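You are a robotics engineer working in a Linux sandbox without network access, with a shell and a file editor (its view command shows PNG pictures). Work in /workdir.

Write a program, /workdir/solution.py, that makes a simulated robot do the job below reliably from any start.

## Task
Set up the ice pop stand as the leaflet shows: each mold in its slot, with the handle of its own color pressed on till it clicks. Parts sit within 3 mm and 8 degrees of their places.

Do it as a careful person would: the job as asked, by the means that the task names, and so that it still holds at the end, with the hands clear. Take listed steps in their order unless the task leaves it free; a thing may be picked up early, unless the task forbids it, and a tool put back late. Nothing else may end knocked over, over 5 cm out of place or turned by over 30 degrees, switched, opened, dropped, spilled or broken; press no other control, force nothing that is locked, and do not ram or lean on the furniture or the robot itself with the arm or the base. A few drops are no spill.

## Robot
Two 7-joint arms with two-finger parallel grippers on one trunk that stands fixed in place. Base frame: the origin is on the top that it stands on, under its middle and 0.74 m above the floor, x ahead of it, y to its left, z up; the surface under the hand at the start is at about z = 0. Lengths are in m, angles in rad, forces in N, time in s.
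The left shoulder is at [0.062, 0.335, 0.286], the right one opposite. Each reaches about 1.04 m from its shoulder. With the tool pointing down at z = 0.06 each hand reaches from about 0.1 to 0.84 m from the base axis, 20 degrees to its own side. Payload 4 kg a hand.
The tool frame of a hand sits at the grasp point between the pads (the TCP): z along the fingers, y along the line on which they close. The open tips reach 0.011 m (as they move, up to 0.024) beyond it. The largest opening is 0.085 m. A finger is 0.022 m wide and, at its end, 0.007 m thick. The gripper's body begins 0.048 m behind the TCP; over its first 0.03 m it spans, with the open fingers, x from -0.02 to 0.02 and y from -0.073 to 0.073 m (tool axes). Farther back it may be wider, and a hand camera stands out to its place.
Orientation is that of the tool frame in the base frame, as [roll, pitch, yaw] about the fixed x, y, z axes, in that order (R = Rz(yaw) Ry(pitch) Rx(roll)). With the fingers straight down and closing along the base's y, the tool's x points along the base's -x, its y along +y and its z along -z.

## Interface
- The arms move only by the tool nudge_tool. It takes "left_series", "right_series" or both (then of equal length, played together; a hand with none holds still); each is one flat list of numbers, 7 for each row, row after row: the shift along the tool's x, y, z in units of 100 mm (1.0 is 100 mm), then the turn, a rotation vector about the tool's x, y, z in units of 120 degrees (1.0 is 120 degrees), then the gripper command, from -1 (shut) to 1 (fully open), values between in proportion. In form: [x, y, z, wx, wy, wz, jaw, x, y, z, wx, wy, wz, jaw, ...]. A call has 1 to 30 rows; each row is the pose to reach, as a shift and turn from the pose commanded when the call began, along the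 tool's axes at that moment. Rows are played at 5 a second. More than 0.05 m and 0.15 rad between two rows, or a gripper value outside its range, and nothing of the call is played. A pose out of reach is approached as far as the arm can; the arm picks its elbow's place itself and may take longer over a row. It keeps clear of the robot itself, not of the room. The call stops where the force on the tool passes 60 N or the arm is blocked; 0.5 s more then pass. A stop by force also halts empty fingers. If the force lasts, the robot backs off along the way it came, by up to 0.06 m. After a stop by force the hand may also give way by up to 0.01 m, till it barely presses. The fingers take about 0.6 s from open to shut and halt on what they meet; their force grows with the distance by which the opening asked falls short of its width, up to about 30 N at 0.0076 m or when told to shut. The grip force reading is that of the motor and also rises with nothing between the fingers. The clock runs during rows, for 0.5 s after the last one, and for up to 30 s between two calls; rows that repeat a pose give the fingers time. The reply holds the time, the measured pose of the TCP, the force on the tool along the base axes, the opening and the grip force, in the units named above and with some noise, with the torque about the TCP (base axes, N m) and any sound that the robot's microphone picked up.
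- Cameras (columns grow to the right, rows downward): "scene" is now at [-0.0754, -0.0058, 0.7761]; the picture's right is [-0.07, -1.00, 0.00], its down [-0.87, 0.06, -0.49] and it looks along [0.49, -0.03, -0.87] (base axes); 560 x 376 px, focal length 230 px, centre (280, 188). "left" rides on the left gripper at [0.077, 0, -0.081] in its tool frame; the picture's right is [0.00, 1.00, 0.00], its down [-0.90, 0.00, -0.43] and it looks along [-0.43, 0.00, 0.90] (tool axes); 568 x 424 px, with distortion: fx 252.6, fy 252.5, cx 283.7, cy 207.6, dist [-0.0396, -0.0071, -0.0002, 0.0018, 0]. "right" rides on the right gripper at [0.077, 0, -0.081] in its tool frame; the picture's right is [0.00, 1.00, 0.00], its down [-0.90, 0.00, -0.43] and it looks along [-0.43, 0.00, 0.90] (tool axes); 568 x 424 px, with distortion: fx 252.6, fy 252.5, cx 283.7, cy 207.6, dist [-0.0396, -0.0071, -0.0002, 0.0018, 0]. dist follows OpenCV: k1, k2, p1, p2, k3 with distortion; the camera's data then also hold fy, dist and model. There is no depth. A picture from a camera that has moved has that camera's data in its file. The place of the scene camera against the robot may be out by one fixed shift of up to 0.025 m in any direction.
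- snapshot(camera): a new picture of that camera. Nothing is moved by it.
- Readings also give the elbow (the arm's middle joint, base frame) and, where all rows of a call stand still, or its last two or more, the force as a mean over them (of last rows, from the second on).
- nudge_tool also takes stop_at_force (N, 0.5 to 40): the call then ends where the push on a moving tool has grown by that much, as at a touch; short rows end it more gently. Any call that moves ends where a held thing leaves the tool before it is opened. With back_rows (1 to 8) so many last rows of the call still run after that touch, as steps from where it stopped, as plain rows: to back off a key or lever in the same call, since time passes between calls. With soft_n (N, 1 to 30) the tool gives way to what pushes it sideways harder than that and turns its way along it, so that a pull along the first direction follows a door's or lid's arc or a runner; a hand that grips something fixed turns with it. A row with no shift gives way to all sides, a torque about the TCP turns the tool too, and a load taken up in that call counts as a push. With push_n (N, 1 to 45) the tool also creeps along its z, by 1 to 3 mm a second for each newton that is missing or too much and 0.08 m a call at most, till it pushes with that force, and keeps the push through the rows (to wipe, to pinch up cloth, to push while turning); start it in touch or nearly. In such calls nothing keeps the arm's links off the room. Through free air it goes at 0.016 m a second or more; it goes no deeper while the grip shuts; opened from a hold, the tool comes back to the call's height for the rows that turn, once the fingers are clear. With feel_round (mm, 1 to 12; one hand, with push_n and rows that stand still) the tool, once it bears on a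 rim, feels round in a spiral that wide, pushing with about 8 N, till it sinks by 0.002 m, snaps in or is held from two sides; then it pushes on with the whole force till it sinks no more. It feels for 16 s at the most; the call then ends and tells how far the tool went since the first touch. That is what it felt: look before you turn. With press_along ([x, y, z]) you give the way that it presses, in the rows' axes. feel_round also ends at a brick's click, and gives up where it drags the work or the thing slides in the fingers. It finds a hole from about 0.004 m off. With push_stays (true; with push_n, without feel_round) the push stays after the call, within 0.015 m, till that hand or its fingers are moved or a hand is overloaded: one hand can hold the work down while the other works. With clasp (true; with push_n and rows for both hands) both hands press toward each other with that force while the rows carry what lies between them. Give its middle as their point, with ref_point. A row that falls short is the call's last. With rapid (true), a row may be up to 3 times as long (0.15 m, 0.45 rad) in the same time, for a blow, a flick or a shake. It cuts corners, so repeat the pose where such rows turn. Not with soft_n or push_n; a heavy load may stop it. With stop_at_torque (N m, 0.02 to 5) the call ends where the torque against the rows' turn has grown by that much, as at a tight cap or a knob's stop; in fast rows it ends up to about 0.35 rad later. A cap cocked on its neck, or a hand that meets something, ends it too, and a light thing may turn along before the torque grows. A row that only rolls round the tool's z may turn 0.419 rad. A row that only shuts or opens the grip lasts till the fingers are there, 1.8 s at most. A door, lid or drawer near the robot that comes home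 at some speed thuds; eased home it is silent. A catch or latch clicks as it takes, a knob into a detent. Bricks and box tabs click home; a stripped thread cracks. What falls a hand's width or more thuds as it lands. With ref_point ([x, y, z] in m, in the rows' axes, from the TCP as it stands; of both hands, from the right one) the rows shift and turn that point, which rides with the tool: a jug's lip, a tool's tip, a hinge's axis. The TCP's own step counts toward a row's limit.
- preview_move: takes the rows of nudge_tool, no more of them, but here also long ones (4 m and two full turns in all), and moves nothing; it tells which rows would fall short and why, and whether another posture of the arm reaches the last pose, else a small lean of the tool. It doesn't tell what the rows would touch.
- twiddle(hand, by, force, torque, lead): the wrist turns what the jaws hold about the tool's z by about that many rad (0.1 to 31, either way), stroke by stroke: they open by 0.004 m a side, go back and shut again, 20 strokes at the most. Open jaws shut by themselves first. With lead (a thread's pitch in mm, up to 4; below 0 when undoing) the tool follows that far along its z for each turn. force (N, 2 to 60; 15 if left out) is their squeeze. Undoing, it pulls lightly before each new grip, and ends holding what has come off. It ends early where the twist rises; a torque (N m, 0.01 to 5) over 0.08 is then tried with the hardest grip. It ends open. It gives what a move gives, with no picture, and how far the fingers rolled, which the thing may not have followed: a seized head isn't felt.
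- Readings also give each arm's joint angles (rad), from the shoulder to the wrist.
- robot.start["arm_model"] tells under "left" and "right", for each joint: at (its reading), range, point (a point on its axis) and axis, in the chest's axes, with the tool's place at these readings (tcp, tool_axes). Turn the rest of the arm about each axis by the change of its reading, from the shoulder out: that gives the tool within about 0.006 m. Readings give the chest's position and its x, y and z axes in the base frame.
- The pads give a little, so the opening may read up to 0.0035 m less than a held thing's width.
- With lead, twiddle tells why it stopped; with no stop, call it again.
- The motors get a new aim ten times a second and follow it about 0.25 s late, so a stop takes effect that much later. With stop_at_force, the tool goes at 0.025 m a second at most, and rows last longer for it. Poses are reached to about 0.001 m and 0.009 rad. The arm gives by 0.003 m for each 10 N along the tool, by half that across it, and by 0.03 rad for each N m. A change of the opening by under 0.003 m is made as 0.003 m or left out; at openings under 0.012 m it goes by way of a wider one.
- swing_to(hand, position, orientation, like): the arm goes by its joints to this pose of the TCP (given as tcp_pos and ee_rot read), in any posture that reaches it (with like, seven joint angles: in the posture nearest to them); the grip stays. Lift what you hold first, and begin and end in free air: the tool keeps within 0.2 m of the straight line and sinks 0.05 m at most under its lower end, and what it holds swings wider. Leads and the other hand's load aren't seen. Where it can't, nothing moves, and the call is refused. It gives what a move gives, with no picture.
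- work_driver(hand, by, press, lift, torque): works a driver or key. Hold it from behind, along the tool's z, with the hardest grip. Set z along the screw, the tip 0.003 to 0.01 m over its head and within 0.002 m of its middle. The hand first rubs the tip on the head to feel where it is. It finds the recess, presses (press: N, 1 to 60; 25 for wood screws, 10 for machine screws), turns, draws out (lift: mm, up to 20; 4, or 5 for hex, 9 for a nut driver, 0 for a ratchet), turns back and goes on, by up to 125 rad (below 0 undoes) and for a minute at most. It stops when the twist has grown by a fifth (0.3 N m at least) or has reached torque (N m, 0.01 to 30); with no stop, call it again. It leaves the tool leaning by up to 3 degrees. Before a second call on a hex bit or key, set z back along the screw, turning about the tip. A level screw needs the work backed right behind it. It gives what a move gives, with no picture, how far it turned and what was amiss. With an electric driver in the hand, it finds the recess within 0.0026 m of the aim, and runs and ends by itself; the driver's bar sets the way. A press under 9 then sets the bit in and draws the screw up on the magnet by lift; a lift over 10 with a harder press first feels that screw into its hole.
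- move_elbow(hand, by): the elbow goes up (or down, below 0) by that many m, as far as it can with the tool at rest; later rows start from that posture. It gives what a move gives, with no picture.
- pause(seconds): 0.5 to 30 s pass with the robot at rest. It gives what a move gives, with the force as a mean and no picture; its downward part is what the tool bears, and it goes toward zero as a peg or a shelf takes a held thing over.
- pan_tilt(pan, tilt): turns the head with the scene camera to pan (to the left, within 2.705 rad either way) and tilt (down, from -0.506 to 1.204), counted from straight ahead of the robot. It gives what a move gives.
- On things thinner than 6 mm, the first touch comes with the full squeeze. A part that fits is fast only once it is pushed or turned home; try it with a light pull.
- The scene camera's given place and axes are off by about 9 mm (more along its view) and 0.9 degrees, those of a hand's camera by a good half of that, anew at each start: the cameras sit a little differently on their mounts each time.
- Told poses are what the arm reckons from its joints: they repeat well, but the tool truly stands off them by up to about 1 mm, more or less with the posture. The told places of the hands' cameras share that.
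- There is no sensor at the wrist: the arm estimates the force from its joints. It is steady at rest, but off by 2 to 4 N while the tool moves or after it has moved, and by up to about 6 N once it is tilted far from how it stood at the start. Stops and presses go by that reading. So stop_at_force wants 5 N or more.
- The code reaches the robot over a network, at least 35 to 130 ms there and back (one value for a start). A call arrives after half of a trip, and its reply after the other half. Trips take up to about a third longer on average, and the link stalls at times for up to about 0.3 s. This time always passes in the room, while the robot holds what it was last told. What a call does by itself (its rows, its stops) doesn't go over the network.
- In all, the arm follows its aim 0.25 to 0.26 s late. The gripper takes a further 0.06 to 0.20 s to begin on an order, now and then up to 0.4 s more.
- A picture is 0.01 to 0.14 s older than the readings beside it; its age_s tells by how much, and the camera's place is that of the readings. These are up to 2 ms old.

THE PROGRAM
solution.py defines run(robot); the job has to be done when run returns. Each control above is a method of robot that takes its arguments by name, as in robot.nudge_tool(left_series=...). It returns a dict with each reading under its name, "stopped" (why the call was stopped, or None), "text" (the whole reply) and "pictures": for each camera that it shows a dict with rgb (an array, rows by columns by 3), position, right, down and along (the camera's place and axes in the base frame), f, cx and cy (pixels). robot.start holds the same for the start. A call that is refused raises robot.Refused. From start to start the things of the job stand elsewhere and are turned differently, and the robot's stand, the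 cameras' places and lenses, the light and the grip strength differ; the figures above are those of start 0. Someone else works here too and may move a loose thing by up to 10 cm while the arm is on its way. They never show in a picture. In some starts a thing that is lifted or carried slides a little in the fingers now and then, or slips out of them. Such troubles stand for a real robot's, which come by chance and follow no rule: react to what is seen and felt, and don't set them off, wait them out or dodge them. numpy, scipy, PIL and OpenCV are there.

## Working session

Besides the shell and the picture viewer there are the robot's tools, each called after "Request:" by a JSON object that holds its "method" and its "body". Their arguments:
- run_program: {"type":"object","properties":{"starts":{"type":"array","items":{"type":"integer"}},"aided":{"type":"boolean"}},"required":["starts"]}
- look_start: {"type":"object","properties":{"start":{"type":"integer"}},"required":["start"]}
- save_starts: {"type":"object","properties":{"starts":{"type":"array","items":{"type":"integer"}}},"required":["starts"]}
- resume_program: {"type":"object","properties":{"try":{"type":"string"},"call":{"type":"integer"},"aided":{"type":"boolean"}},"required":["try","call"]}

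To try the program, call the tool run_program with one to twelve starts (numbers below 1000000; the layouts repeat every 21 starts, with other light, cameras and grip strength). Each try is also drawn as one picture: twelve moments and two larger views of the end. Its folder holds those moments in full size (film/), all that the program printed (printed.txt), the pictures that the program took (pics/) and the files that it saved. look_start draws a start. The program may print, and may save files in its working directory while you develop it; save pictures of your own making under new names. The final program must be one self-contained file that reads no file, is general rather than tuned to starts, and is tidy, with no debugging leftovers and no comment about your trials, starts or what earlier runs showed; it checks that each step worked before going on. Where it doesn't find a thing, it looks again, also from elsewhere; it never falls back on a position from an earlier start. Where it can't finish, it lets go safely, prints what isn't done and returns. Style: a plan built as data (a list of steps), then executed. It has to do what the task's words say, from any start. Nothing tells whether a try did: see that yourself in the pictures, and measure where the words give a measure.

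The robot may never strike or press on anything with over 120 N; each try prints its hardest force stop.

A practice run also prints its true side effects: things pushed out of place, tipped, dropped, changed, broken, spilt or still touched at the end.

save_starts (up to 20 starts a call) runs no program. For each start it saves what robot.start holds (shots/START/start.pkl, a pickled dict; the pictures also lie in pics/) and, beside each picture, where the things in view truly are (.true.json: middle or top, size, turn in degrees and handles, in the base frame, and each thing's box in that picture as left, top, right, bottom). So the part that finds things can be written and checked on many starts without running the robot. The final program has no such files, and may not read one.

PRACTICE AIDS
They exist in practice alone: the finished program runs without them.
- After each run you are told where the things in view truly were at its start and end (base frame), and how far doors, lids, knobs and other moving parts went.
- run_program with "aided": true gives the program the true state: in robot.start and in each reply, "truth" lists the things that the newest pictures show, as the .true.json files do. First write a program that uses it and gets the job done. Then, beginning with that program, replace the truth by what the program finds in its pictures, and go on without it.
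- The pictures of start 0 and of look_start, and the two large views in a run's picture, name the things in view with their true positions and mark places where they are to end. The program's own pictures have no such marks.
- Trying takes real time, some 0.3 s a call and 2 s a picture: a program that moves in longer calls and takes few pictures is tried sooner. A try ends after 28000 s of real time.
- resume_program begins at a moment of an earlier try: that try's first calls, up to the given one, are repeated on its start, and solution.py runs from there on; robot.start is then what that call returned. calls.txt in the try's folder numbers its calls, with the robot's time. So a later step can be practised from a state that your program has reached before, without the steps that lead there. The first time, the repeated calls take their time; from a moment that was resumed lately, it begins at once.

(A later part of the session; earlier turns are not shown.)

```bash
cd /workdir && cat src/j_bench.py src/k_crew.py src/d_arm.py
```

```text
# ---------------------------------------------------------------- what is known of the work place

class Bench:
    """The poses of everything on the table, and the obstacles that follow from them."""

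    OVERHEAD = 0.11

    def __init__(self):
        self.table = self.stand = self.leaflet = None
        self.trays = []
        self.parts = [Part(kind, colour) for kind in (MOLD, HANDLE) for colour in COLOURS]
        for part, twin in zip(self.parts, self.parts[6:] + self.parts[:6]):
            part.twin = twin

    def walls(self):
        """The trunk, the head, the leaflet and the room: nothing goes high up, or past the table's back or right edge."""
        x, y = self.table[:2, 3] / MM
        head = np.array([-0.05, 0, 0.78])
        unread = Solids.boxes((x + 140, x + 370, y - 290, y + 290, 0, 150), (x + 200, x + 310, y - 290, y + 290, 0, 275))
        return Solids.join([TRUNK, Solids.rod(head, head, 0.11), unread if self.leaflet is None else Leaflet.BODY.at(self.leaflet),
                            Solids.boxes((-900, 1200, -1200, 1200, 840, 1000), (x + 385, 1200, -1200, 1200, -100, 1000),
                                         (-900, 1200, y - 575, -1200, -100, 1000))])

    def airspace(self):
        """The obstacles for travelling, which happens above everything that may stand on the table."""
        layer = Solids.boxes((-100, 800, -900, 900, -100, self.OVERHEAD / MM))
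        return Solids.join([self.walls(), layer] + [part.solids() for part in self.parts if part.holder is None])

    def ground(self):
        return Solids.join([Solids.boxes((-100, 800, -900, 900, -100, 0))] + [tray[:1] for tray in self.trays])

    def fixtures(self):
        return Solids.join([Stand.BODY.at(self.stand)] + [tray[1:] for tray in self.trays])

    def things(self, *without):
        return Solids.join([self.fixtures()] + [part.solids() for part in self.parts if part not in without])

    def lost(self):
        return [part for part in self.parts if part.pose is None]

    def neighbours(self, part):
        """The loose parts close to this one, nearest first."""
        loose = [p for p in self.parts if p is not part and p.pose is not None and not p.installed]
        distances = {p: apart(p.pose, part.pose)[0] for p in loose if part.pose is not None}
        return sorted((p for p in distances if distances[p] < 0.13), key=distances.get)

    def on_table(self, P):
        x, y, _ = carry(inv(self.table), P).T
        return (np.abs(x) < 0.57) & (np.abs(y) < 0.4) & (self.walls().distance(P) > 0.004)

    def expected(self, part):
        """The pose in which to look for a loose part, and its spread: what nearly stands upright does so exactly."""
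        upright = placed(place_of(part.pose)) @ shift(part.kind.middle)
        upright[2, 3] += 0.01 - self.ground().distance(upright[None, :3, 3] * [1, 1, 0] + 0.01 * Z)[0]
        distance, angle = apart(part.pose, upright)
        return (upright, Part.UPRIGHT) if distance < 0.004 and angle < 6 else (part.pose, Part.KNOWN)

    def move_stand(self, T):
        for part in self.parts:
            if part.installed:
                part.place = T @ inv(self.stand) @ part.place
        self.stand = T

    def seat(self, part, like=None):
        """Where the part belongs; of its two ways round, the one nearer to the pose `like`."""
        T = self.stand @ shift(Stand.SLOTS[part.slot] + 0.049 * Z)
        if part.kind is HANDLE:
            T = T @ shift(0.037 * Z)
        return T @ FLIP if like is not None and T[:3, 0] @ like[:3, 0] < 0 else T

    def settle(self, part, pose):
        """Takes note of where a part was seen to rest, and of whether that is its seat."""
        distance, angle = apart(pose, self.seat(part, pose))
        if part.kind is MOLD:
            part.installed = distance < 0.0028 and angle < 5
        else:
            part.installed = part.clicked and distance < 0.008 and angle < 12
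        part.place = self.seat(part) if part.installed else pose
# ---------------------------------------------------------------- moving and looking

class Crew:
    """The two arms and the cameras: moves that keep clear of everything, and looks at a spot."""

    def __init__(self, robot, bench):
        self.link, self.bench = Link(robot), bench
        self.left, self.right = self.arms = [Arm(name, self.link) for name in ("left", "right")]
        self.left.other, self.right.other = self.right, self.left
        self.head = Camera("scene")

    def snapshot(self, camera):
        picture = self.link.call("snapshot", camera=camera.name)["pictures"][camera.name]
        robot = Solids.join([TRUNK] * (camera is not self.head) + [arm.body() for arm in self.arms])
        return View(picture, camera, robot, {arm.name: arm.pose for arm in self.arms})

    def nearest(self, spot):
        return sorted(self.arms, key=lambda arm: np.linalg.norm(arm.chain.shoulder - spot))

    def standing(self, arm):
        """What of the other arm cannot be moved out of this arm's way."""
        return arm.other.stump if arm.other.load is None else arm.other.solids()

    def move(self, arm, goal, later=(), keep_free=Solids.boxes()):
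        """Swings to a posture, once the idle arm is clear of the way there and of the later postures."""
        world, other = self.bench.airspace(), arm.other
        path = arm.route(goal, world + self.standing(arm))
        if other.load is None:
            way = [q for a, b in zip([arm.q] + path, path) for q in np.linspace(a, b, int(arm.travel(b, a) / 0.15) + 2)[1:]]
            sweep = Solids.join([arm.solids(q) for q in [*way, *later]] + [keep_free])
            if other.room(other.q[None], sweep, other.cargo())[0] < 0.029:
                self.make_way(other, sweep)
            path = arm.route(goal, world + other.solids(), path[:-1])
        arm.go(path)

    def make_way(self, arm, sweep=Solids.boxes()):
        """Takes an idle arm to a resting place, outside the swept space if there is one."""
        side = np.sign(arm.chain.shoulder[1])
        x, y, z, yaw = grid([0.1, 0.22, 0.34, 0.46], [0.2, 0.32, 0.42, 0.52, 0.62], [0.3, 0.4], np.arange(0, 360, 45)).T
        poses = shift(np.c_[x, side * y, z]) @ spin(Z, yaw) @ DOWN
        world = self.bench.airspace() + arm.other.solids()
        costs = 2 * np.abs(y - 0.45) + 2 * np.abs(x - 0.25)
        for space in (world + sweep, world):
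            for _, q in islice(arm.choices(poses, costs, space, 0.029), 3):
                with suppress(Trouble):
                    return arm.go(arm.route(q, world))

    def look(self, arm, target, distance, unlike=(), size=0.05, twist=0.0, along=-Z):
        """A view of the target, about `along` but in a direction (with `twist`, a roll) unlike those of the given views."""
        tilt, around, roll = grid(np.arange(4, 80, 12), np.arange(0, 360, 30), np.arange(0, 360, 30)).T
        aim = shift(target) @ spin(Z, around) @ spin(Y, tilt) @ spin(Z, roll - around) @ DOWN
        eyes = aim @ shift(-distance * Z) @ spin(X, -8)
        poses = eyes @ inv(arm.mount)
        costs = 2.7 * (1 - aim[:, :3, 2] @ along) + 0.8 * (1 + poses[:, 2, 2])
        for view in unlike:
            angle = np.degrees(np.arccos(np.clip(-aim[:, :3, 2] @ unit(view.eye - target), -1, 1)))
            rolled = np.degrees(np.arccos(np.clip(eyes[:, :3, 0] @ view.pose[:3, 0], -1, 1)))
            costs += 4 * np.maximum(1 - angle / 32, 0) + twist * np.maximum(1 - rolled / 65, 0)
        blockers = self.bench.walls() + arm.column + (arm.other.stump if arm.other.load is None else arm.other.body())
        cloud = target + size * grid([-1, 0, 1], [-1, 0, 1], [0])
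        costs += np.repeat([3 * blockers.hide(eye, cloud).mean() for eye in eyes[::12, :3, 3]], 12)
        for k, q in islice(arm.choices(poses, costs, self.bench.airspace() + self.standing(arm)), 4):
            with suppress(Trouble):
                self.move(arm, q, keep_free=Solids.rod(eyes[k, :3, 3], target, size))
                return self.snapshot(arm.camera)
        raise Trouble(f"the {arm.name} hand cannot look at {target.round(2)}")

    def looks(self, arm, target, distance, count, unlike=(), **options):
        views = []
        for _ in range(count):
            views.append(self.look(arm, target, distance, [*unlike, *views], **options))
        return views
# ---------------------------------------------------------------- one arm

class Arm:
    """Collision checks, routes and motions of one arm."""

    # Balls along upper arm, forearm and wrist: (link, share of its length, radius).
    BALLS = np.array([(0, .15, .062), (0, .3, .052), (0, .45, .05), (0, .6, .05), (0, .75, .056), (0, .88, .064),
                      (0, 1, .068), (1, .17, .062), (1, .34, .052), (1, .5, .046), (1, .67, .044), (1, .84, .052),
                      (1, 1, .056), (2, .15, .052), (2, .3, .044)])
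    EFFORT = np.array([1.0, 1.2, 0.7, 0.8, 0.4, 0.5, 0.25])

    def __init__(self, name, link):
        self.name, self.link, self.other = name, link, None
        chest = frame(np.array(link.reading["chest axes"]).T, link.reading["chest position"])
        self.chain = Chain(link.reading["arm_model"][name], chest)
        top = self.chain.shoulder
        self.column = Solids.rod(top * [1, 1, 0], top, 0.048) + Solids.rod(top - 0.05 * Z, top, 0.066)
        self.stump = self.column + Solids.rod(top, top + 0.15 * Z, 0.055)
        self.camera = Camera(name)
        self.mount = inv(self.pose) @ told_pose(link.reading["pictures"][name])
        self.jaw = 2 * self.gap / FULL_GAP - 1
        self.load = self.hold = self.measured_hold = self.width = None
        self.reviews, self.way_back = 0, []

    def read(self, key):
        return np.array(self.link.reading[f"{self.name}_{key}"], float)

    @property
    def q(self):
        return self.read("joint angles")

    @property
    def gap(self):
        return float(np.clip(self.read("finger_gap"), 0, FULL_GAP))

    @property
    def pose(self):
        return frame(Rotation.from_euler("xyz", self.read("ee_rot")).as_matrix(), self.read("tcp_pos"))

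    def body(self, q=None):
        """The whole arm, fingers first, as it stands or in the posture q."""
        points, _, tool = self.chain.forward(self.q if q is None else q)
        shoulder, elbow, wrist = points[1::2]
        tool = self.pose if q is None else tool
        rods = [(shoulder, elbow, 0.055), (elbow, elbow, 0.068), (elbow, wrist, 0.05), (wrist, wrist, 0.056),
                (wrist, wrist + 0.12 * tool[:3, 2], 0.044)]
        return Solids.join([hand_solids(self.gap).at(tool), self.column] + [Solids.rod(*rod) for rod in rods])

    def solids(self, q=None):
        """The arm and what it holds."""
        tool = self.pose if q is None else self.chain.forward(q)[2]
        return self.body(q) if self.load is None else self.body(q) + self.load.kind.solids.at(tool @ self.hold)

    def cargo(self):
        """Points on the hand and on what it holds, in the tool frame."""
        points = hand_points(self.gap, coarse=True)
        return points if self.load is None else np.vstack([points, carry(self.hold, self.load.kind.skin)])

    def room(self, q, world, cargo):
        """Free space (up to 0.03 m) round the arm and the given tool-frame points in the postures q (n, 7)."""
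        points, _, tool = self.chain.forward(q)
        knots = np.concatenate([points[:, 1::2], tool[:, None, :3, 3]], 1)
        link, share, radius = self.BALLS.T
        link = link.astype(int)
        balls = knots[:, link] + share[:, None] * (knots[:, link + 1] - knots[:, link])
        hand = carry(tool, cargo)
        free = [world.distance(balls, 0.1) - radius, self.column.distance(balls[:, 8:], 0.1) - radius[8:],
                (world + self.column).distance(hand)]
        outer, size = np.concatenate([balls[:, 12:], hand], 1), np.r_[radius[12:], np.zeros(len(cargo))]
        along = unit(knots[:, 1] - knots[:, 0])[:, None]
        rel = outer - knots[:, :1]
        rel = rel - along * np.clip((rel * along).sum(2, keepdims=True), 0, self.chain.upper)
        free.append(np.linalg.norm(rel, axis=2) - size - 0.055)
        return np.concatenate(free, 1).min(1)

    def strain(self, q):
        """A cost for postures near joint limits, with a straight wrist or with the elbow far out."""
        slack = np.minimum(q - self.chain.low, self.chain.high - q)
        return (3 * np.maximum(0.35 - slack, 0).sum(-1) + np.maximum(0.35 - np.abs(q[..., 5]), 0)
                + 0.25 * np.abs(q[..., 2]) + 0.4 * (q[..., 5] < 0))

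    def travel(self, q, start=None):
        return np.linalg.norm((q - (self.q if start is None else start)) * self.EFFORT, axis=-1)

    def choices(self, poses, costs, world, need=0.015):
        """Free postures for the poses, cheapest first, each with the index of its pose."""
        index, q = self.chain.postures(poses)
        order = np.argsort(costs[index] + self.strain(q) + 0.5 * self.travel(q))
        cargo = self.cargo()
        for some in np.array_split(order, len(order) // 40 + 1) if len(order) else ():
            for k in some[self.room(q[some], world, cargo) > need]:
                yield index[k], q[k]

    def ways(self, poses, costs, backs, world, need=0.008):
        """For the poses, cheapest first: their index and free postures from the shift `backs` away up to them."""
        for k, q in islice(self.choices(poses, costs, world, need), 150):
            path = self.trace(q, shift(backs[k]) @ poses[k], world, need)
            if path is not None:
                yield k, np.vstack([path[::-1], q])

    def route(self, goal, world, via=()):
        """Postures that lead to the goal by straight, free lines in joint space, over `via` if that will do.

        A load is carried low and without detours as far as that can be done.
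        """
        if self.room(goal[None], world, self.cargo())[0] > 0:
            for leeway in (1, 3, 50) if self.load is not None else (50,):
                path = self.connect(goal, world, leeway * np.array([0.05, 0.05, 0.025]), via)
                if path is not None:
                    return path
        raise Trouble(f"no free route for the {self.name} arm")

    def connect(self, goal, world, leeway, via):
        """A route on which the tool stays within `leeway` of the box between its two ends; None if none is found."""
        start, cargo = self.q, self.cargo()
        ends = np.array([start, goal])
        tight = np.minimum(self.room(ends, world, cargo) - 2 * MM, 0.02)
        low, high = np.sort(self.chain.forward(ends)[2][:, :3, 3], axis=0)

        def free(a, b):
            q = np.linspace(a, b, int(self.travel(b, a) / 0.03) + 2)
            need = np.minimum(np.min([t + 0.04 * self.travel(q, end) for t, end in zip(tight, ends)], 0), 0.02)
            tcp = self.chain.forward(q)[2][:, :3, 3]
            return (((tcp > low - leeway - Z) & (tcp < high + leeway)).all()
                    and all((self.room(q[k::4], world, cargo) >= need[k::4]).all() for k in (2, 0, 1, 3) if k < len(q)))

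        def shortened(path):
            if len(path) < 3:
                return path[1:]
            k = next(k for k in range(len(path) - 1, 0, -1) if k == 1 or free(path[0], path[k]))
            return [path[k]] + shortened(path[k:])

        if all(map(free, [start, *via], [*via, goal])):
            return [*via, goal]
        trees = [[[start]], [[goal]]]
        for k in range(240):
            grow, meet = trees[k % 2], trees[1 - k % 2]
            aim = start + RANDOM.random() * (goal - start) + RANDOM.normal(size=7) * (0.1 + k / 300) - [0, 0.2, 0, 0.2, 0, 0, 0]
            tool = self.chain.forward(aim)[2]
            tool[:3, 3] = np.clip(tool[:3, 3], low - leeway * [0.6, 0.6, 0], high + 0.6 * leeway)
            aim = np.clip(self.chain.follow(aim, tool)[0], self.chain.low + 0.15, self.chain.high - 0.15)
            branch = min(grow, key=lambda b: self.travel(aim, b[-1]))
            if self.room(aim[None], world, cargo)[0] < 0.02 or not free(branch[-1], aim):
                continue
            grow.append(branch + [aim])
            for mate in sorted(meet, key=lambda b: self.travel(aim, b[-1]))[:2]:
                if free(aim, mate[-1]):
                    return shortened((grow[-1] + mate[::-1])[::1 if k % 2 == 0 else -1])
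        return None

    def trace(self, q, T, world, need=0.008, cargo=None):
        """The postures on the tool's straight way from the posture q to T; None unless it is free and within reach."""
        start = self.chain.forward(q)[2]
        step = difference(start, T)
        count = int(np.max(np.abs(step) / [0.025, 0.025, 0.025, 0.15, 0.15, 0.15])) + 1
        path = []
        for k in range(1, count + 1):
            q, reached = self.chain.follow(q, nudged(start, step * k / count), 2)
            if not reached:
                return None
            path.append(q)
        path = np.array(path)
        return path if self.room(path, world, self.cargo() if cargo is None else cargo).min() > need else None

    def go(self, path):
        for q in path:
            self.swing(q)

    def swing(self, q, halvings=4):
        """Swings to the posture: in halves where the tool would stray from the straight line, by rows if refused."""
        start = self.q
        if self.travel(q) < 0.002:
            return
        line = self.chain.forward(np.linspace(start, q, 13))[2][:, :3, 3]
        bow = np.linalg.norm(line - np.linspace(line[0], line[-1], 13), axis=1).max()
        points, _, T = self.chain.forward(q)
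        swung = False
        if bow < 0.12 and line[:, 2].min() > min(line[0, 2], line[-1, 2]) - 0.03:
            with suppress(Refusal):
                stopped = self.command("swing_to", hand=self.name, position=T[:3, 3].tolist(), like=q.tolist(),
                                       orientation=Rotation.from_matrix(T[:3, :3]).as_euler("xyz").tolist())
                swung = True
        if not swung:
            if halvings and self.travel(q) > 0.2:
                self.swing((start + q) / 2, halvings - 1)
                return self.swing(q, halvings - 1)
            stopped = self.slide(T)
        if stopped or apart(self.pose, T)[0] > 0.015 or np.linalg.norm(self.chain.forward(self.q)[0] - points, axis=1).max() > 0.06:
            raise Trouble(f"the {self.name} arm did not arrive")

    def slide(self, T, pace=0.02, **options):
        """Moves the tool straight to T, by `pace` a row; returns why it was stopped, if it was."""
        start = self.pose
        step = difference(start, T)
        count = int(max(np.linalg.norm(step[:3]) / pace, np.linalg.norm(step[3:]) / 0.1)) + 1
        for shares in np.array_split(np.arange(1, count + 1) / count, count // 30 + 1):
            rows = difference(np.eye(4), inv(self.pose) @ nudged(start, np.outer(shares, step)))
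            rows = np.c_[rows / np.repeat([0.1, np.radians(120)], 3), np.full(len(rows), self.jaw)]
            stopped = self.command("nudge_tool", **{f"{self.name}_series": rows.ravel().tolist()}, **options)
            if stopped:
                return stopped
        return None

    def command(self, name, **arguments):
        """A move, after which both hands must still hold what they held; returns why it was stopped, if it was."""
        stopped = self.link.call(name, **arguments)["stopped"]
        for arm in (self, self.other):
            if arm.load is not None and (abs(arm.gap - arm.width) > 0.5 * MM or "left the tool" in str(stopped)):
                arm.squeeze()
        return stopped

    def set_gap(self, gap):
        """Drives the fingers to this opening (0 shuts them with full force)."""
        self.jaw = float(np.clip(2 * gap / FULL_GAP - 1, -1, 1))
        self.link.call("nudge_tool", **{f"{self.name}_series": [0, 0, 0, 0, 0, 0, self.jaw] * 3})

    def squeeze(self):
        """Shuts the fingers fully on the load, and raises if it is gone."""
        part = self.load
        if self.jaw > -1:
            self.set_gap(0)
        self.width = self.gap
        if self.width < MM:
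            part.lose()
            raise Slip(f"the {part.name} slipped out of the hand")

    def take(self, part, hold):
        if part.holder is not None:
            part.holder.load = None
        self.load, self.hold, self.measured_hold, self.width, self.reviews = part, hold, hold, self.gap, 0
        part.holder, part.installed = self, False

    def release(self):
        """Opens the fingers just enough to come clear of what they hold."""
        if self.load is not None:
            part = self.load
            part.place, part.holder, self.load = part.pose, None, None
        self.set_gap(self.gap + 0.012)


class Link:
    """The calls to the robot, its newest readings, and the count of clicks it has heard."""

    def __init__(self, robot):
        self.robot, self.reading, self.calls, self.clicks = robot, dict(robot.start), 0, 0

    def call(self, name, **arguments):
        self.calls += 1
        try:
            reply = getattr(self.robot, name)(**arguments)
        except self.robot.Refused as why:
            raise Refusal(f"{name} was refused: {why}")
        self.reading.update(reply)
        self.clicks += any(sound in str(reply.get("heard")) for sound in ("snap", "click"))
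        return reply
```

```bash
cd /workdir && cat src/l_planner.py; cat off.py; cat t20.py t23.py replay.py
```

```text
# ---------------------------------------------------------------- choosing grasps

def hand_room(poses, widths, openings, obstacles, backs=(0.012, 0.026, 0.04)):
    """How far the opened hand stays from the obstacles as it comes along its z to each pose and shuts there."""
    room = np.zeros(len(poses))
    for width, opening in np.unique(np.c_[widths, openings], axis=0):
        steps = np.r_[finger_tip(width) - finger_tip(opening), -np.array(backs)]
        points = (hand_points(opening) + np.outer(steps, Z)[:, None]).reshape(-1, 3)
        alike = (widths == width) & (openings == opening)
        room[alike] = obstacles.distance(carry(poses[alike], points[points[:, 2] > -0.13]), 0.008).min(1)
    return room


def squeeze_cost(room):
    """A cost that rises as the free room shrinks."""
    return np.interp(room, [-0.002, 0, 0.002, 0.005], [20, 10, 2.5, 0], left=np.inf)


NEAR = shift(-0.04 * Z)
Pick = namedtuple("Pick", "cost arm grasp hover lifts postures")


class Planner:
    """Chooses how to pick a part up, pass it to the other hand, bring it to its seat or lay it aside."""

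    LEANS, AROUND = np.r_[[[0, 0]], grid([20, 40], np.arange(0, 360, 45))].T
    UPS = (spin(Z, AROUND) @ spin(Y, LEANS))[:, :3, 2]
    PASSING, LAYING_ASIDE = 4, 14

    def __init__(self, crew):
        self.crew, self.bench = crew, crew.bench
        self.handovers = {}

    def world(self, arm):
        return self.bench.walls() + arm.other.stump

    def rise(self, points):
        """How far the points must go up to be above everything on the table."""
        return np.maximum(self.bench.OVERHEAD + 0.02 - points[..., 2].min(-1), 0.03)

    def crowding(self, part, keep, things):
        """What the lack of room costs for the part's grasps `keep`; infinite where the hand does not fit."""
        kind = part.kind
        grasps = part.pose @ kind.grasps[keep], kind.widths[keep], kind.openings[keep]
        free = hand_room(*grasps, self.bench.ground(), ()) > 1.8 * MM
        free[free] = hand_room(*(a[free] for a in grasps), part.solids(), (0.02,)) > 1.2 * MM
        costs = np.full(len(keep), np.inf)
        costs[free] = squeeze_cost(hand_room(*(a[free] for a in grasps), things))
        return costs

    def lift(self, part, tool, things):
        """The shift that takes the part out from among its neighbours, and its cost."""
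        if abs(part.pose[2, 2]) > 0.95:
            return 0.045 * Z, 0
        points = np.vstack([carry(part.pose, part.kind.skin), carry(tool, hand_solids(0.02)[:4].skin(0.01))])
        at_rest = np.minimum(things.distance(points, 0.005), 0.003)
        swept = points + (self.UPS[:, None] * np.arange(0.006, 0.07, 0.006)[:, None])[:, :, None]
        costs = self.LEANS / 20 + np.maximum(at_rest - things.distance(swept, 0.005), 0).max((1, 2)) / MM
        return 0.045 * self.UPS[costs.argmin()], costs.min()

    def climb(self, arm, q, tool, points, things, ups):
        """A straight way up from among the things for these tool-frame points: its shift and its postures."""
        points = carry(tool, points)
        for up in ups:
            step = up / up[2] * self.rise(points)
            room = things.distance(points + np.linspace(0, 1, 12)[:, None, None] * step, 0.005)
            if room.min() > room[0].min() - 0.002:
                path = arm.trace(q, shift(step) @ tool, self.world(arm))
                if path is not None:
                    return step, path
        return None, None

    def fits_in(self, part, poses, width):
        """Whether the hand has room in these poses at the stand, also for letting go."""
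        others = Solids.join([Stand.BODY.at(self.bench.stand)] + [p.solids() for p in self.bench.parts if p is not part])
        widths = np.full(len(poses), width)
        return (poses[:, 2, 2] < -0.68) & (hand_room(poses, widths, widths + 0.012, others) > MM)

    def way_in(self, arm, part, hold, width):
        """Postures from above the stand down to the part's seat, for the part held so; None if there are none."""
        seat = self.bench.seat(part)
        poses = np.array([seat, seat @ FLIP]) @ inv(hold)
        poses = poses[self.fits_in(part, poses, width)]
        rise = np.tile(self.rise(carry(seat, part.kind.skin)) * Z, (2, 1))
        return next((path for _, path in arm.ways(poses, np.zeros(2), rise, self.world(arm))), None)

    def takeovers(self, part, hold, width):
        """The grasps fit for installing that the other hand has room for while the part is held so, and their costs."""
        kind = part.kind
        keep = np.flatnonzero(kind.final & (kind.openings - kind.widths > 0.008))
        rival = hand_solids(width + 0.012) + hand_solids(width)
        room = hand_room(hold @ kind.grasps[keep], kind.widths[keep], kind.openings[keep] + 0.005, rival)
        costs = 2 * kind.costs[keep] + squeeze_cost(room - 0.004)
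        keep, costs = keep[costs < 10], costs[costs < 10]
        return keep[np.argsort(costs + part.doubts[keep])], costs.min(initial=np.inf)

    def onward(self, arm, part, grasp):
        """What it costs to get from this grasp to the part's seat."""
        kind = part.kind
        if kind.final[grasp]:
            return self.LAYING_ASIDE * (self.way_in(arm, part, kind.holds[grasp], kind.widths[grasp]) is None)
        key = kind.holds[grasp].tobytes()
        if key not in self.handovers:
            self.handovers[key] = self.takeovers(part, kind.holds[grasp], kind.widths[grasp])[1]
        return min(self.PASSING + self.handovers[key], self.LAYING_ASIDE)

    def way_to(self, arm, q, part, grasp, things, lift):
        """The ways down to a grasp and up again: the shift to hover at, the shift after the lift, the postures."""
        kind, tool = part.kind, part.pose @ part.kind.grasps[grasp]
        near, out = (arm.trace(q, T, self.world(arm), 0.005) for T in (tool @ NEAR, shift(lift) @ tool))
        if near is None or out is None:
            return None
        hand = hand_points(kind.openings[grasp])
        hover, down = self.climb(arm, near[-1], tool @ NEAR, hand, things + part.solids(), [-tool[:3, 2], *self.UPS])
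        if hover is None:
            return None
        laden = np.vstack([hand_points(kind.widths[grasp]), carry(kind.holds[grasp], kind.skin)])
        away, up = self.climb(arm, out[-1], shift(lift) @ tool, laden, things, self.UPS)
        return None if away is None else (hover, [lift, lift + away], np.vstack([down[::-1], near[::-1], q, out, up]))

    def pick(self, part, *without):
        """The cheapest way to pick the part up, were the parts `without` gone; None if there is none."""
        kind, things = part.kind, self.bench.things(part, *without)
        poses = part.pose @ kind.grasps
        floors = kind.costs + part.doubts + 4 * (1 + poses[:, 2, 2]) + self.PASSING * ~kind.final
        order = np.argsort(np.where(poses[:, 2, 2] < -0.64, floors, np.inf))[:(poses[:, 2, 2] < -0.64).sum()]
        best = Pick(40, *[None] * 5)
        lifts = cache(lambda grasp: self.lift(part, poses[grasp], things))
        onward = cache(lambda arm, grasp: self.onward(arm, part, grasp) - self.PASSING * (not kind.final[grasp]))
        for keep in np.array_split(order, len(order) // 150 + 1):
            if not len(keep) or floors[keep[0]] + 1.5 > best.cost:
                break
            costs = floors[keep] + self.crowding(part, keep, things)
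            keep, costs = keep[costs < best.cost], costs[costs < best.cost]
            for arm in self.crew.arms:
                failures = Counter()
                across = max(-np.sign(arm.chain.shoulder[1]) * part.pose[1, 3] - 0.2, 0)
                handicap = 15 * across + min(1.5 * (part.picks[arm] - min(part.picks[a] for a in self.crew.arms)), 15)
                for k, q in arm.choices(poses[keep], costs, self.world(arm), 0.008):
                    grasp, cost = keep[k], costs[k] + handicap + arm.strain(q) + 0.5 * arm.travel(q)
                    if cost + 0.2 > best.cost or len(failures) > 25:
                        break
                    if failures[grasp] > 2 or cost + lifts(grasp)[1] > best.cost:
                        continue
                    cost += lifts(grasp)[1] + onward(arm, grasp)
                    if cost < best.cost:
                        way = self.way_to(arm, q, part, grasp, things, lifts(grasp)[0])
                        if way is None:
                            failures[grasp] += 1
                        else:
                            best = Pick(cost, arm, grasp, *way)
        return None if best.arm is None else best

    def meeting(self, giver):
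        """Where the other hand takes the giver's part: its grasp, the giver's posture and the taker's way in.

        That is low, beside the stand and far from the table's edges if it can be, and a mold is held upright.
        """
        part, taker = giver.load, giver.other
        kind, world = part.kind, self.bench.airspace()
        usable = (k for k in self.takeovers(part, giver.hold, giver.gap)[0]
                  if self.way_in(taker, part, kind.holds[k], kind.widths[k]) is not None)
        for grasp in islice(usable, 8):
            places = RANDOM.uniform([0.2, -0.38, 0.17], [0.44, 0.38, 0.32], (6000, 3))
            gives = frame(Rotation.random(6000, random_state=RANDOM).as_matrix(), places) @ inv(giver.hold)
            takes = gives @ giver.hold @ kind.grasps[grasp]
            inward = np.sign(giver.chain.shoulder[1]) * (takes[:, 1, 2] - gives[:, 1, 2])
            fair = (gives[:, 2, 2] < 0.1) & (takes[:, 2, 2] < 0.1) & (inward > 0.5)
            gives, takes, places = gives[fair], takes[fair], places[fair]
            index, postures = taker.chain.postures(takes)
            costs = np.full(len(takes), np.inf)
            np.minimum.at(costs, index, taker.strain(postures) + 0.5 * taker.travel(postures))
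            costs += 14 * places[:, 2] + 6 * np.abs(places[:, 0] - 0.27) + 8 * np.abs(np.abs(places[:, 1] - self.bench.table[1, 3]) - 0.18)
            costs += 4 * (kind is MOLD) * (1 - (gives @ giver.hold)[:, 2, 2])
            for n, goal in islice(giver.choices(gives, costs, world + taker.stump), 30):
                out = giver.trace(goal, gives[n] @ shift(-0.07 * Z), world + taker.stump, cargo=hand_points(giver.gap, coarse=True))
                if out is not None:
                    body = giver.body(goal)[10:] + giver.body(out[-1])[10:]
                    body.radius = 1.2 * body.radius
                    for _, path in taker.ways(takes[[n]], np.zeros(1), -0.07 * takes[[n], :3, 2], world + body, 0.004):
                        return grasp, goal, path
        return None

    def resting_place(self, arm):
        """Postures that bring the held part down onto a free piece of the table, as low-lying as may be."""
        bench, part = self.bench, arm.load
        tilt, around = grid(np.arange(0, 61, 6), np.arange(0, 360, 15)).T
        tools = spin(Z, around) @ spin(Y, tilt) @ spin(Z, -around) @ DOWN
        tools = np.concatenate([tools, frame(arm.hold[:3, :3].T)[None]])
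        lows = [carry(tools, points)[..., 2].min(1) for points in (carry(arm.hold, np.vstack(part.kind.hulls)), hand_points(arm.gap))]
        tools = shift(np.outer(-np.minimum(lows[0], lows[1] - 0.002), Z)) @ tools
        costs = 100 * (tools @ arm.hold)[:, 2, 3] + 2 * (1 + tools[:, 2, 2])
        costs[-1] *= (part.kind is not MOLD) + (tools[-1, 2, 2] > -0.6)
        spots = carry(bench.table, grid(np.arange(-0.44, 0.45, 0.02), np.arange(-0.2, 0.22, 0.02), [0.02]))
        taken = Solids.join([bench.things(part), bench.walls(), *(a.column for a in self.crew.arms), *bench.trays])
        free = taken.distance(spots, 0.1)
        remote = 30 * (0.1 - free) + 4 * np.abs(spots[:, 1] - bench.stand[1, 3]) + RANDOM.random(len(spots))
        n, k, yaw = grid(np.argsort(remote)[:12], np.argsort(costs)[:3], np.arange(0, 360, 45)).T
        poses = shift(spots[n] * [1, 1, 0]) @ spin(Z, yaw) @ tools[k]
        clear = taken.distance(carry(poses, arm.cargo())).min(1) > 0.02
        rise = np.tile((bench.OVERHEAD + 0.02) * Z, (clear.sum(), 1))
        return next((path for _, path in arm.ways(poses[clear], (remote[n] + costs[k])[clear], rise, self.world(arm))), None)
"""Rebuilds views and the bench of a logged run, with the current core."""
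import dev, numpy as np, cv2
from core import *
import core
core.U=U=np.array([1e3,1e3,1e3,57.3,57.3,57.3])
np.set_printoptions(precision=1,suppress=True,linewidth=200)
class Run:
    def __init__(s,name,upto=1600):
        s.states=dict(dev.it(f'runs/{name}/states.pkl')); s.replies=[]
        for c in dev.it(f'runs/{name}/calls.pkl'):
            if isinstance(c[2],dict): s.replies.append(c[2])
            if len(s.replies)>upto: break
    def shots(s,lo,hi): return [n for n in s.states if lo<=n<=hi]
    def view(s,n,cams_at=None):
        st=s.states[n]; cam=Camera(st['camera']); cam.fix,cam.white=s.states[cams_at or n]['cams'][cam.name]
        return View(s.replies[n]['pictures'][cam.name],cam,Solids(*st['robot']),st['tools'])
    def bench(s,n):
        st=s.states[n]; b=Bench(); b.table,b.stand,b.leaflet=st['table'],st['stand'],st['leaflet']; b.trays=[Solids(*t) for t in st['trays']]
        for p,(pose,slot,inst,cl,seen,holder) in zip(b.parts,st['parts']): p.place,p.slot,p.installed,p.clicked,p.last_seen=pose,slot,inst,cl,seen
        return b
    def truth(s,n): return [(o['name'][8:],o['centre'],o['yaw'],o['tilt']) for o in s.replies[n].get('truth') or [] if o['name'] in('ice pop mold','ice pop handle')]
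def part(b,name): return next(p for p in b.parts if p.name==name)
def draw(view,items=(),zoom=1,box=None):
    im=(view.rgb*255).astype(np.uint8)
    x0,y0,x1,y1=box or (0,0,*view.size)
    im=cv2.resize(im[y0:y1,x0:x1],None,fx=zoom,fy=zoom,interpolation=cv2.INTER_CUBIC)
    for p,T,c in items:
        pts,uv,nr=p.contour(view,T)
        for u in uv: cv2.circle(im,tuple(((u-[x0,y0]+0.5)*zoom).astype(int)),1,c,-1)
    return im
def save(rows,path='v/a.png'):
    rows=[np.hstack([np.pad(i,((0,max(j.shape[0] for j in r)-i.shape[0]),(0,2),(0,0))) for i in r]) for r in rows]
    w=max(r.shape[1] for r in rows)
    cv2.imwrite(path,np.vstack([np.pad(r,((0,2),(0,w-r.shape[1]),(0,0))) for r in rows])[...,::-1])
import pickle,sys,numpy as np
np.set_printoptions(precision=3,suppress=True,linewidth=200)
def it(path):
    with open(path,'rb') as f:
        while True:
            try: yield pickle.load(f)
            except (EOFError,pickle.UnpicklingError): return
if __name__=='__main__':
    run=sys.argv[1]; rng=[tuple(map(int,a.split('-'))) for a in sys.argv[2:]]
    n=-1
    for name,a,r,t in it(f'runs/{run}/calls.pkl'):
        if isinstance(r,dict): n+=1
        if n>max(b for _,b in rng): break
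        if not any(lo<=n<=hi for lo,hi in rng): continue
        if not isinstance(r,dict): print(n,'REFUSED',name,a.get('hand'),r[:250]); continue
        hand=a.get('hand') or a.get('camera') or ('left' if 'left_series' in a else 'right')
        s=f"{n} {r.get('clock')} {name} {hand} rows={len(a.get(hand+'_series',[]))//7}"
        for h in ('left','right'):
            if h+'_tcp_pos' in r: s+=f" | {np.array(r[h+'_tcp_pos'])} g={r[h+'_finger_gap']*1000:.1f}"
        print(s, str(r.get('stopped'))[:90], r.get('heard') or '')
import sys,dev,numpy as np
from scipy.spatial.transform import Rotation as Ro
np.set_printoptions(precision=1,suppress=True,linewidth=220)
run,hand,lo,hi=sys.argv[1],sys.argv[2],int(sys.argv[3]),int(sys.argv[4]); n=-1
for name,a,r,t in dev.it(f'runs/{run}/calls.pkl'):
    if not isinstance(r,dict): continue
    n+=1
    if n>hi: break
    if n<lo or 'clock' not in r or not (a.get('hand')==hand or hand+'_series' in a): continue
    p=np.array(r[hand+'_tcp_pos']); R=Ro.from_euler('xyz',r[hand+'_ee_rot']).as_matrix()
    o=min([o for o in r.get('truth') or [] if o['name'][8:] in('mold','handle')] or [dict(centre=[9,9,9],tilt=0,yaw=0)],key=lambda o:np.linalg.norm(o['centre']-p))
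    s=a.get(hand+'_series',[0]*7)
    print(n,name[:5],len(s)//7,f'jaw {(s[-1]+1)*42.6:.1f} gap {r[hand+"_finger_gap"]*1e3:.1f} F {r[hand+"_grasp_force"]}',p*1e3,'z',R[:,2],o['centre'],o['tilt'],o['yaw'],'rel',R.T@(o['centre']-p)*1e3,str(r['stopped'])[8:90] if r['stopped'] else '',r.get('heard') or '')
"""Makes states.pkl for a run by feeding its logged replies to its own program."""
import sys,pickle,dev
run=sys.argv[1]
src=open(f'runs/{run}/solution.py').read().split('import sys, time, traceback')[0]
G={'U':1}; exec(src,G); log=dev.it(f'runs/{run}/calls.pkl'); out=open(f'runs/{run}/states.pkl','wb')
class R:
    class Refused(Exception): pass
    n=0
    def __init__(s): s.start=next(log)[2]
    def __getattr__(s,name):
        def call(**a):
            nm,args,r,_=next(log); assert nm==name,(s.n,nm,name)
            if isinstance(r,str): raise R.Refused(r)
            s.n+=1
            if s.n>int(sys.argv[2]): sys.exit()
            return r
        return call
r=R(); snap=G['Crew'].snapshot
def snapshot(self,camera):
    v=snap(self,camera); pickle.dump((r.n,dev.state(self,v)),out); out.flush(); return v
G['Crew'].snapshot=snapshot
G['run'](r)
```

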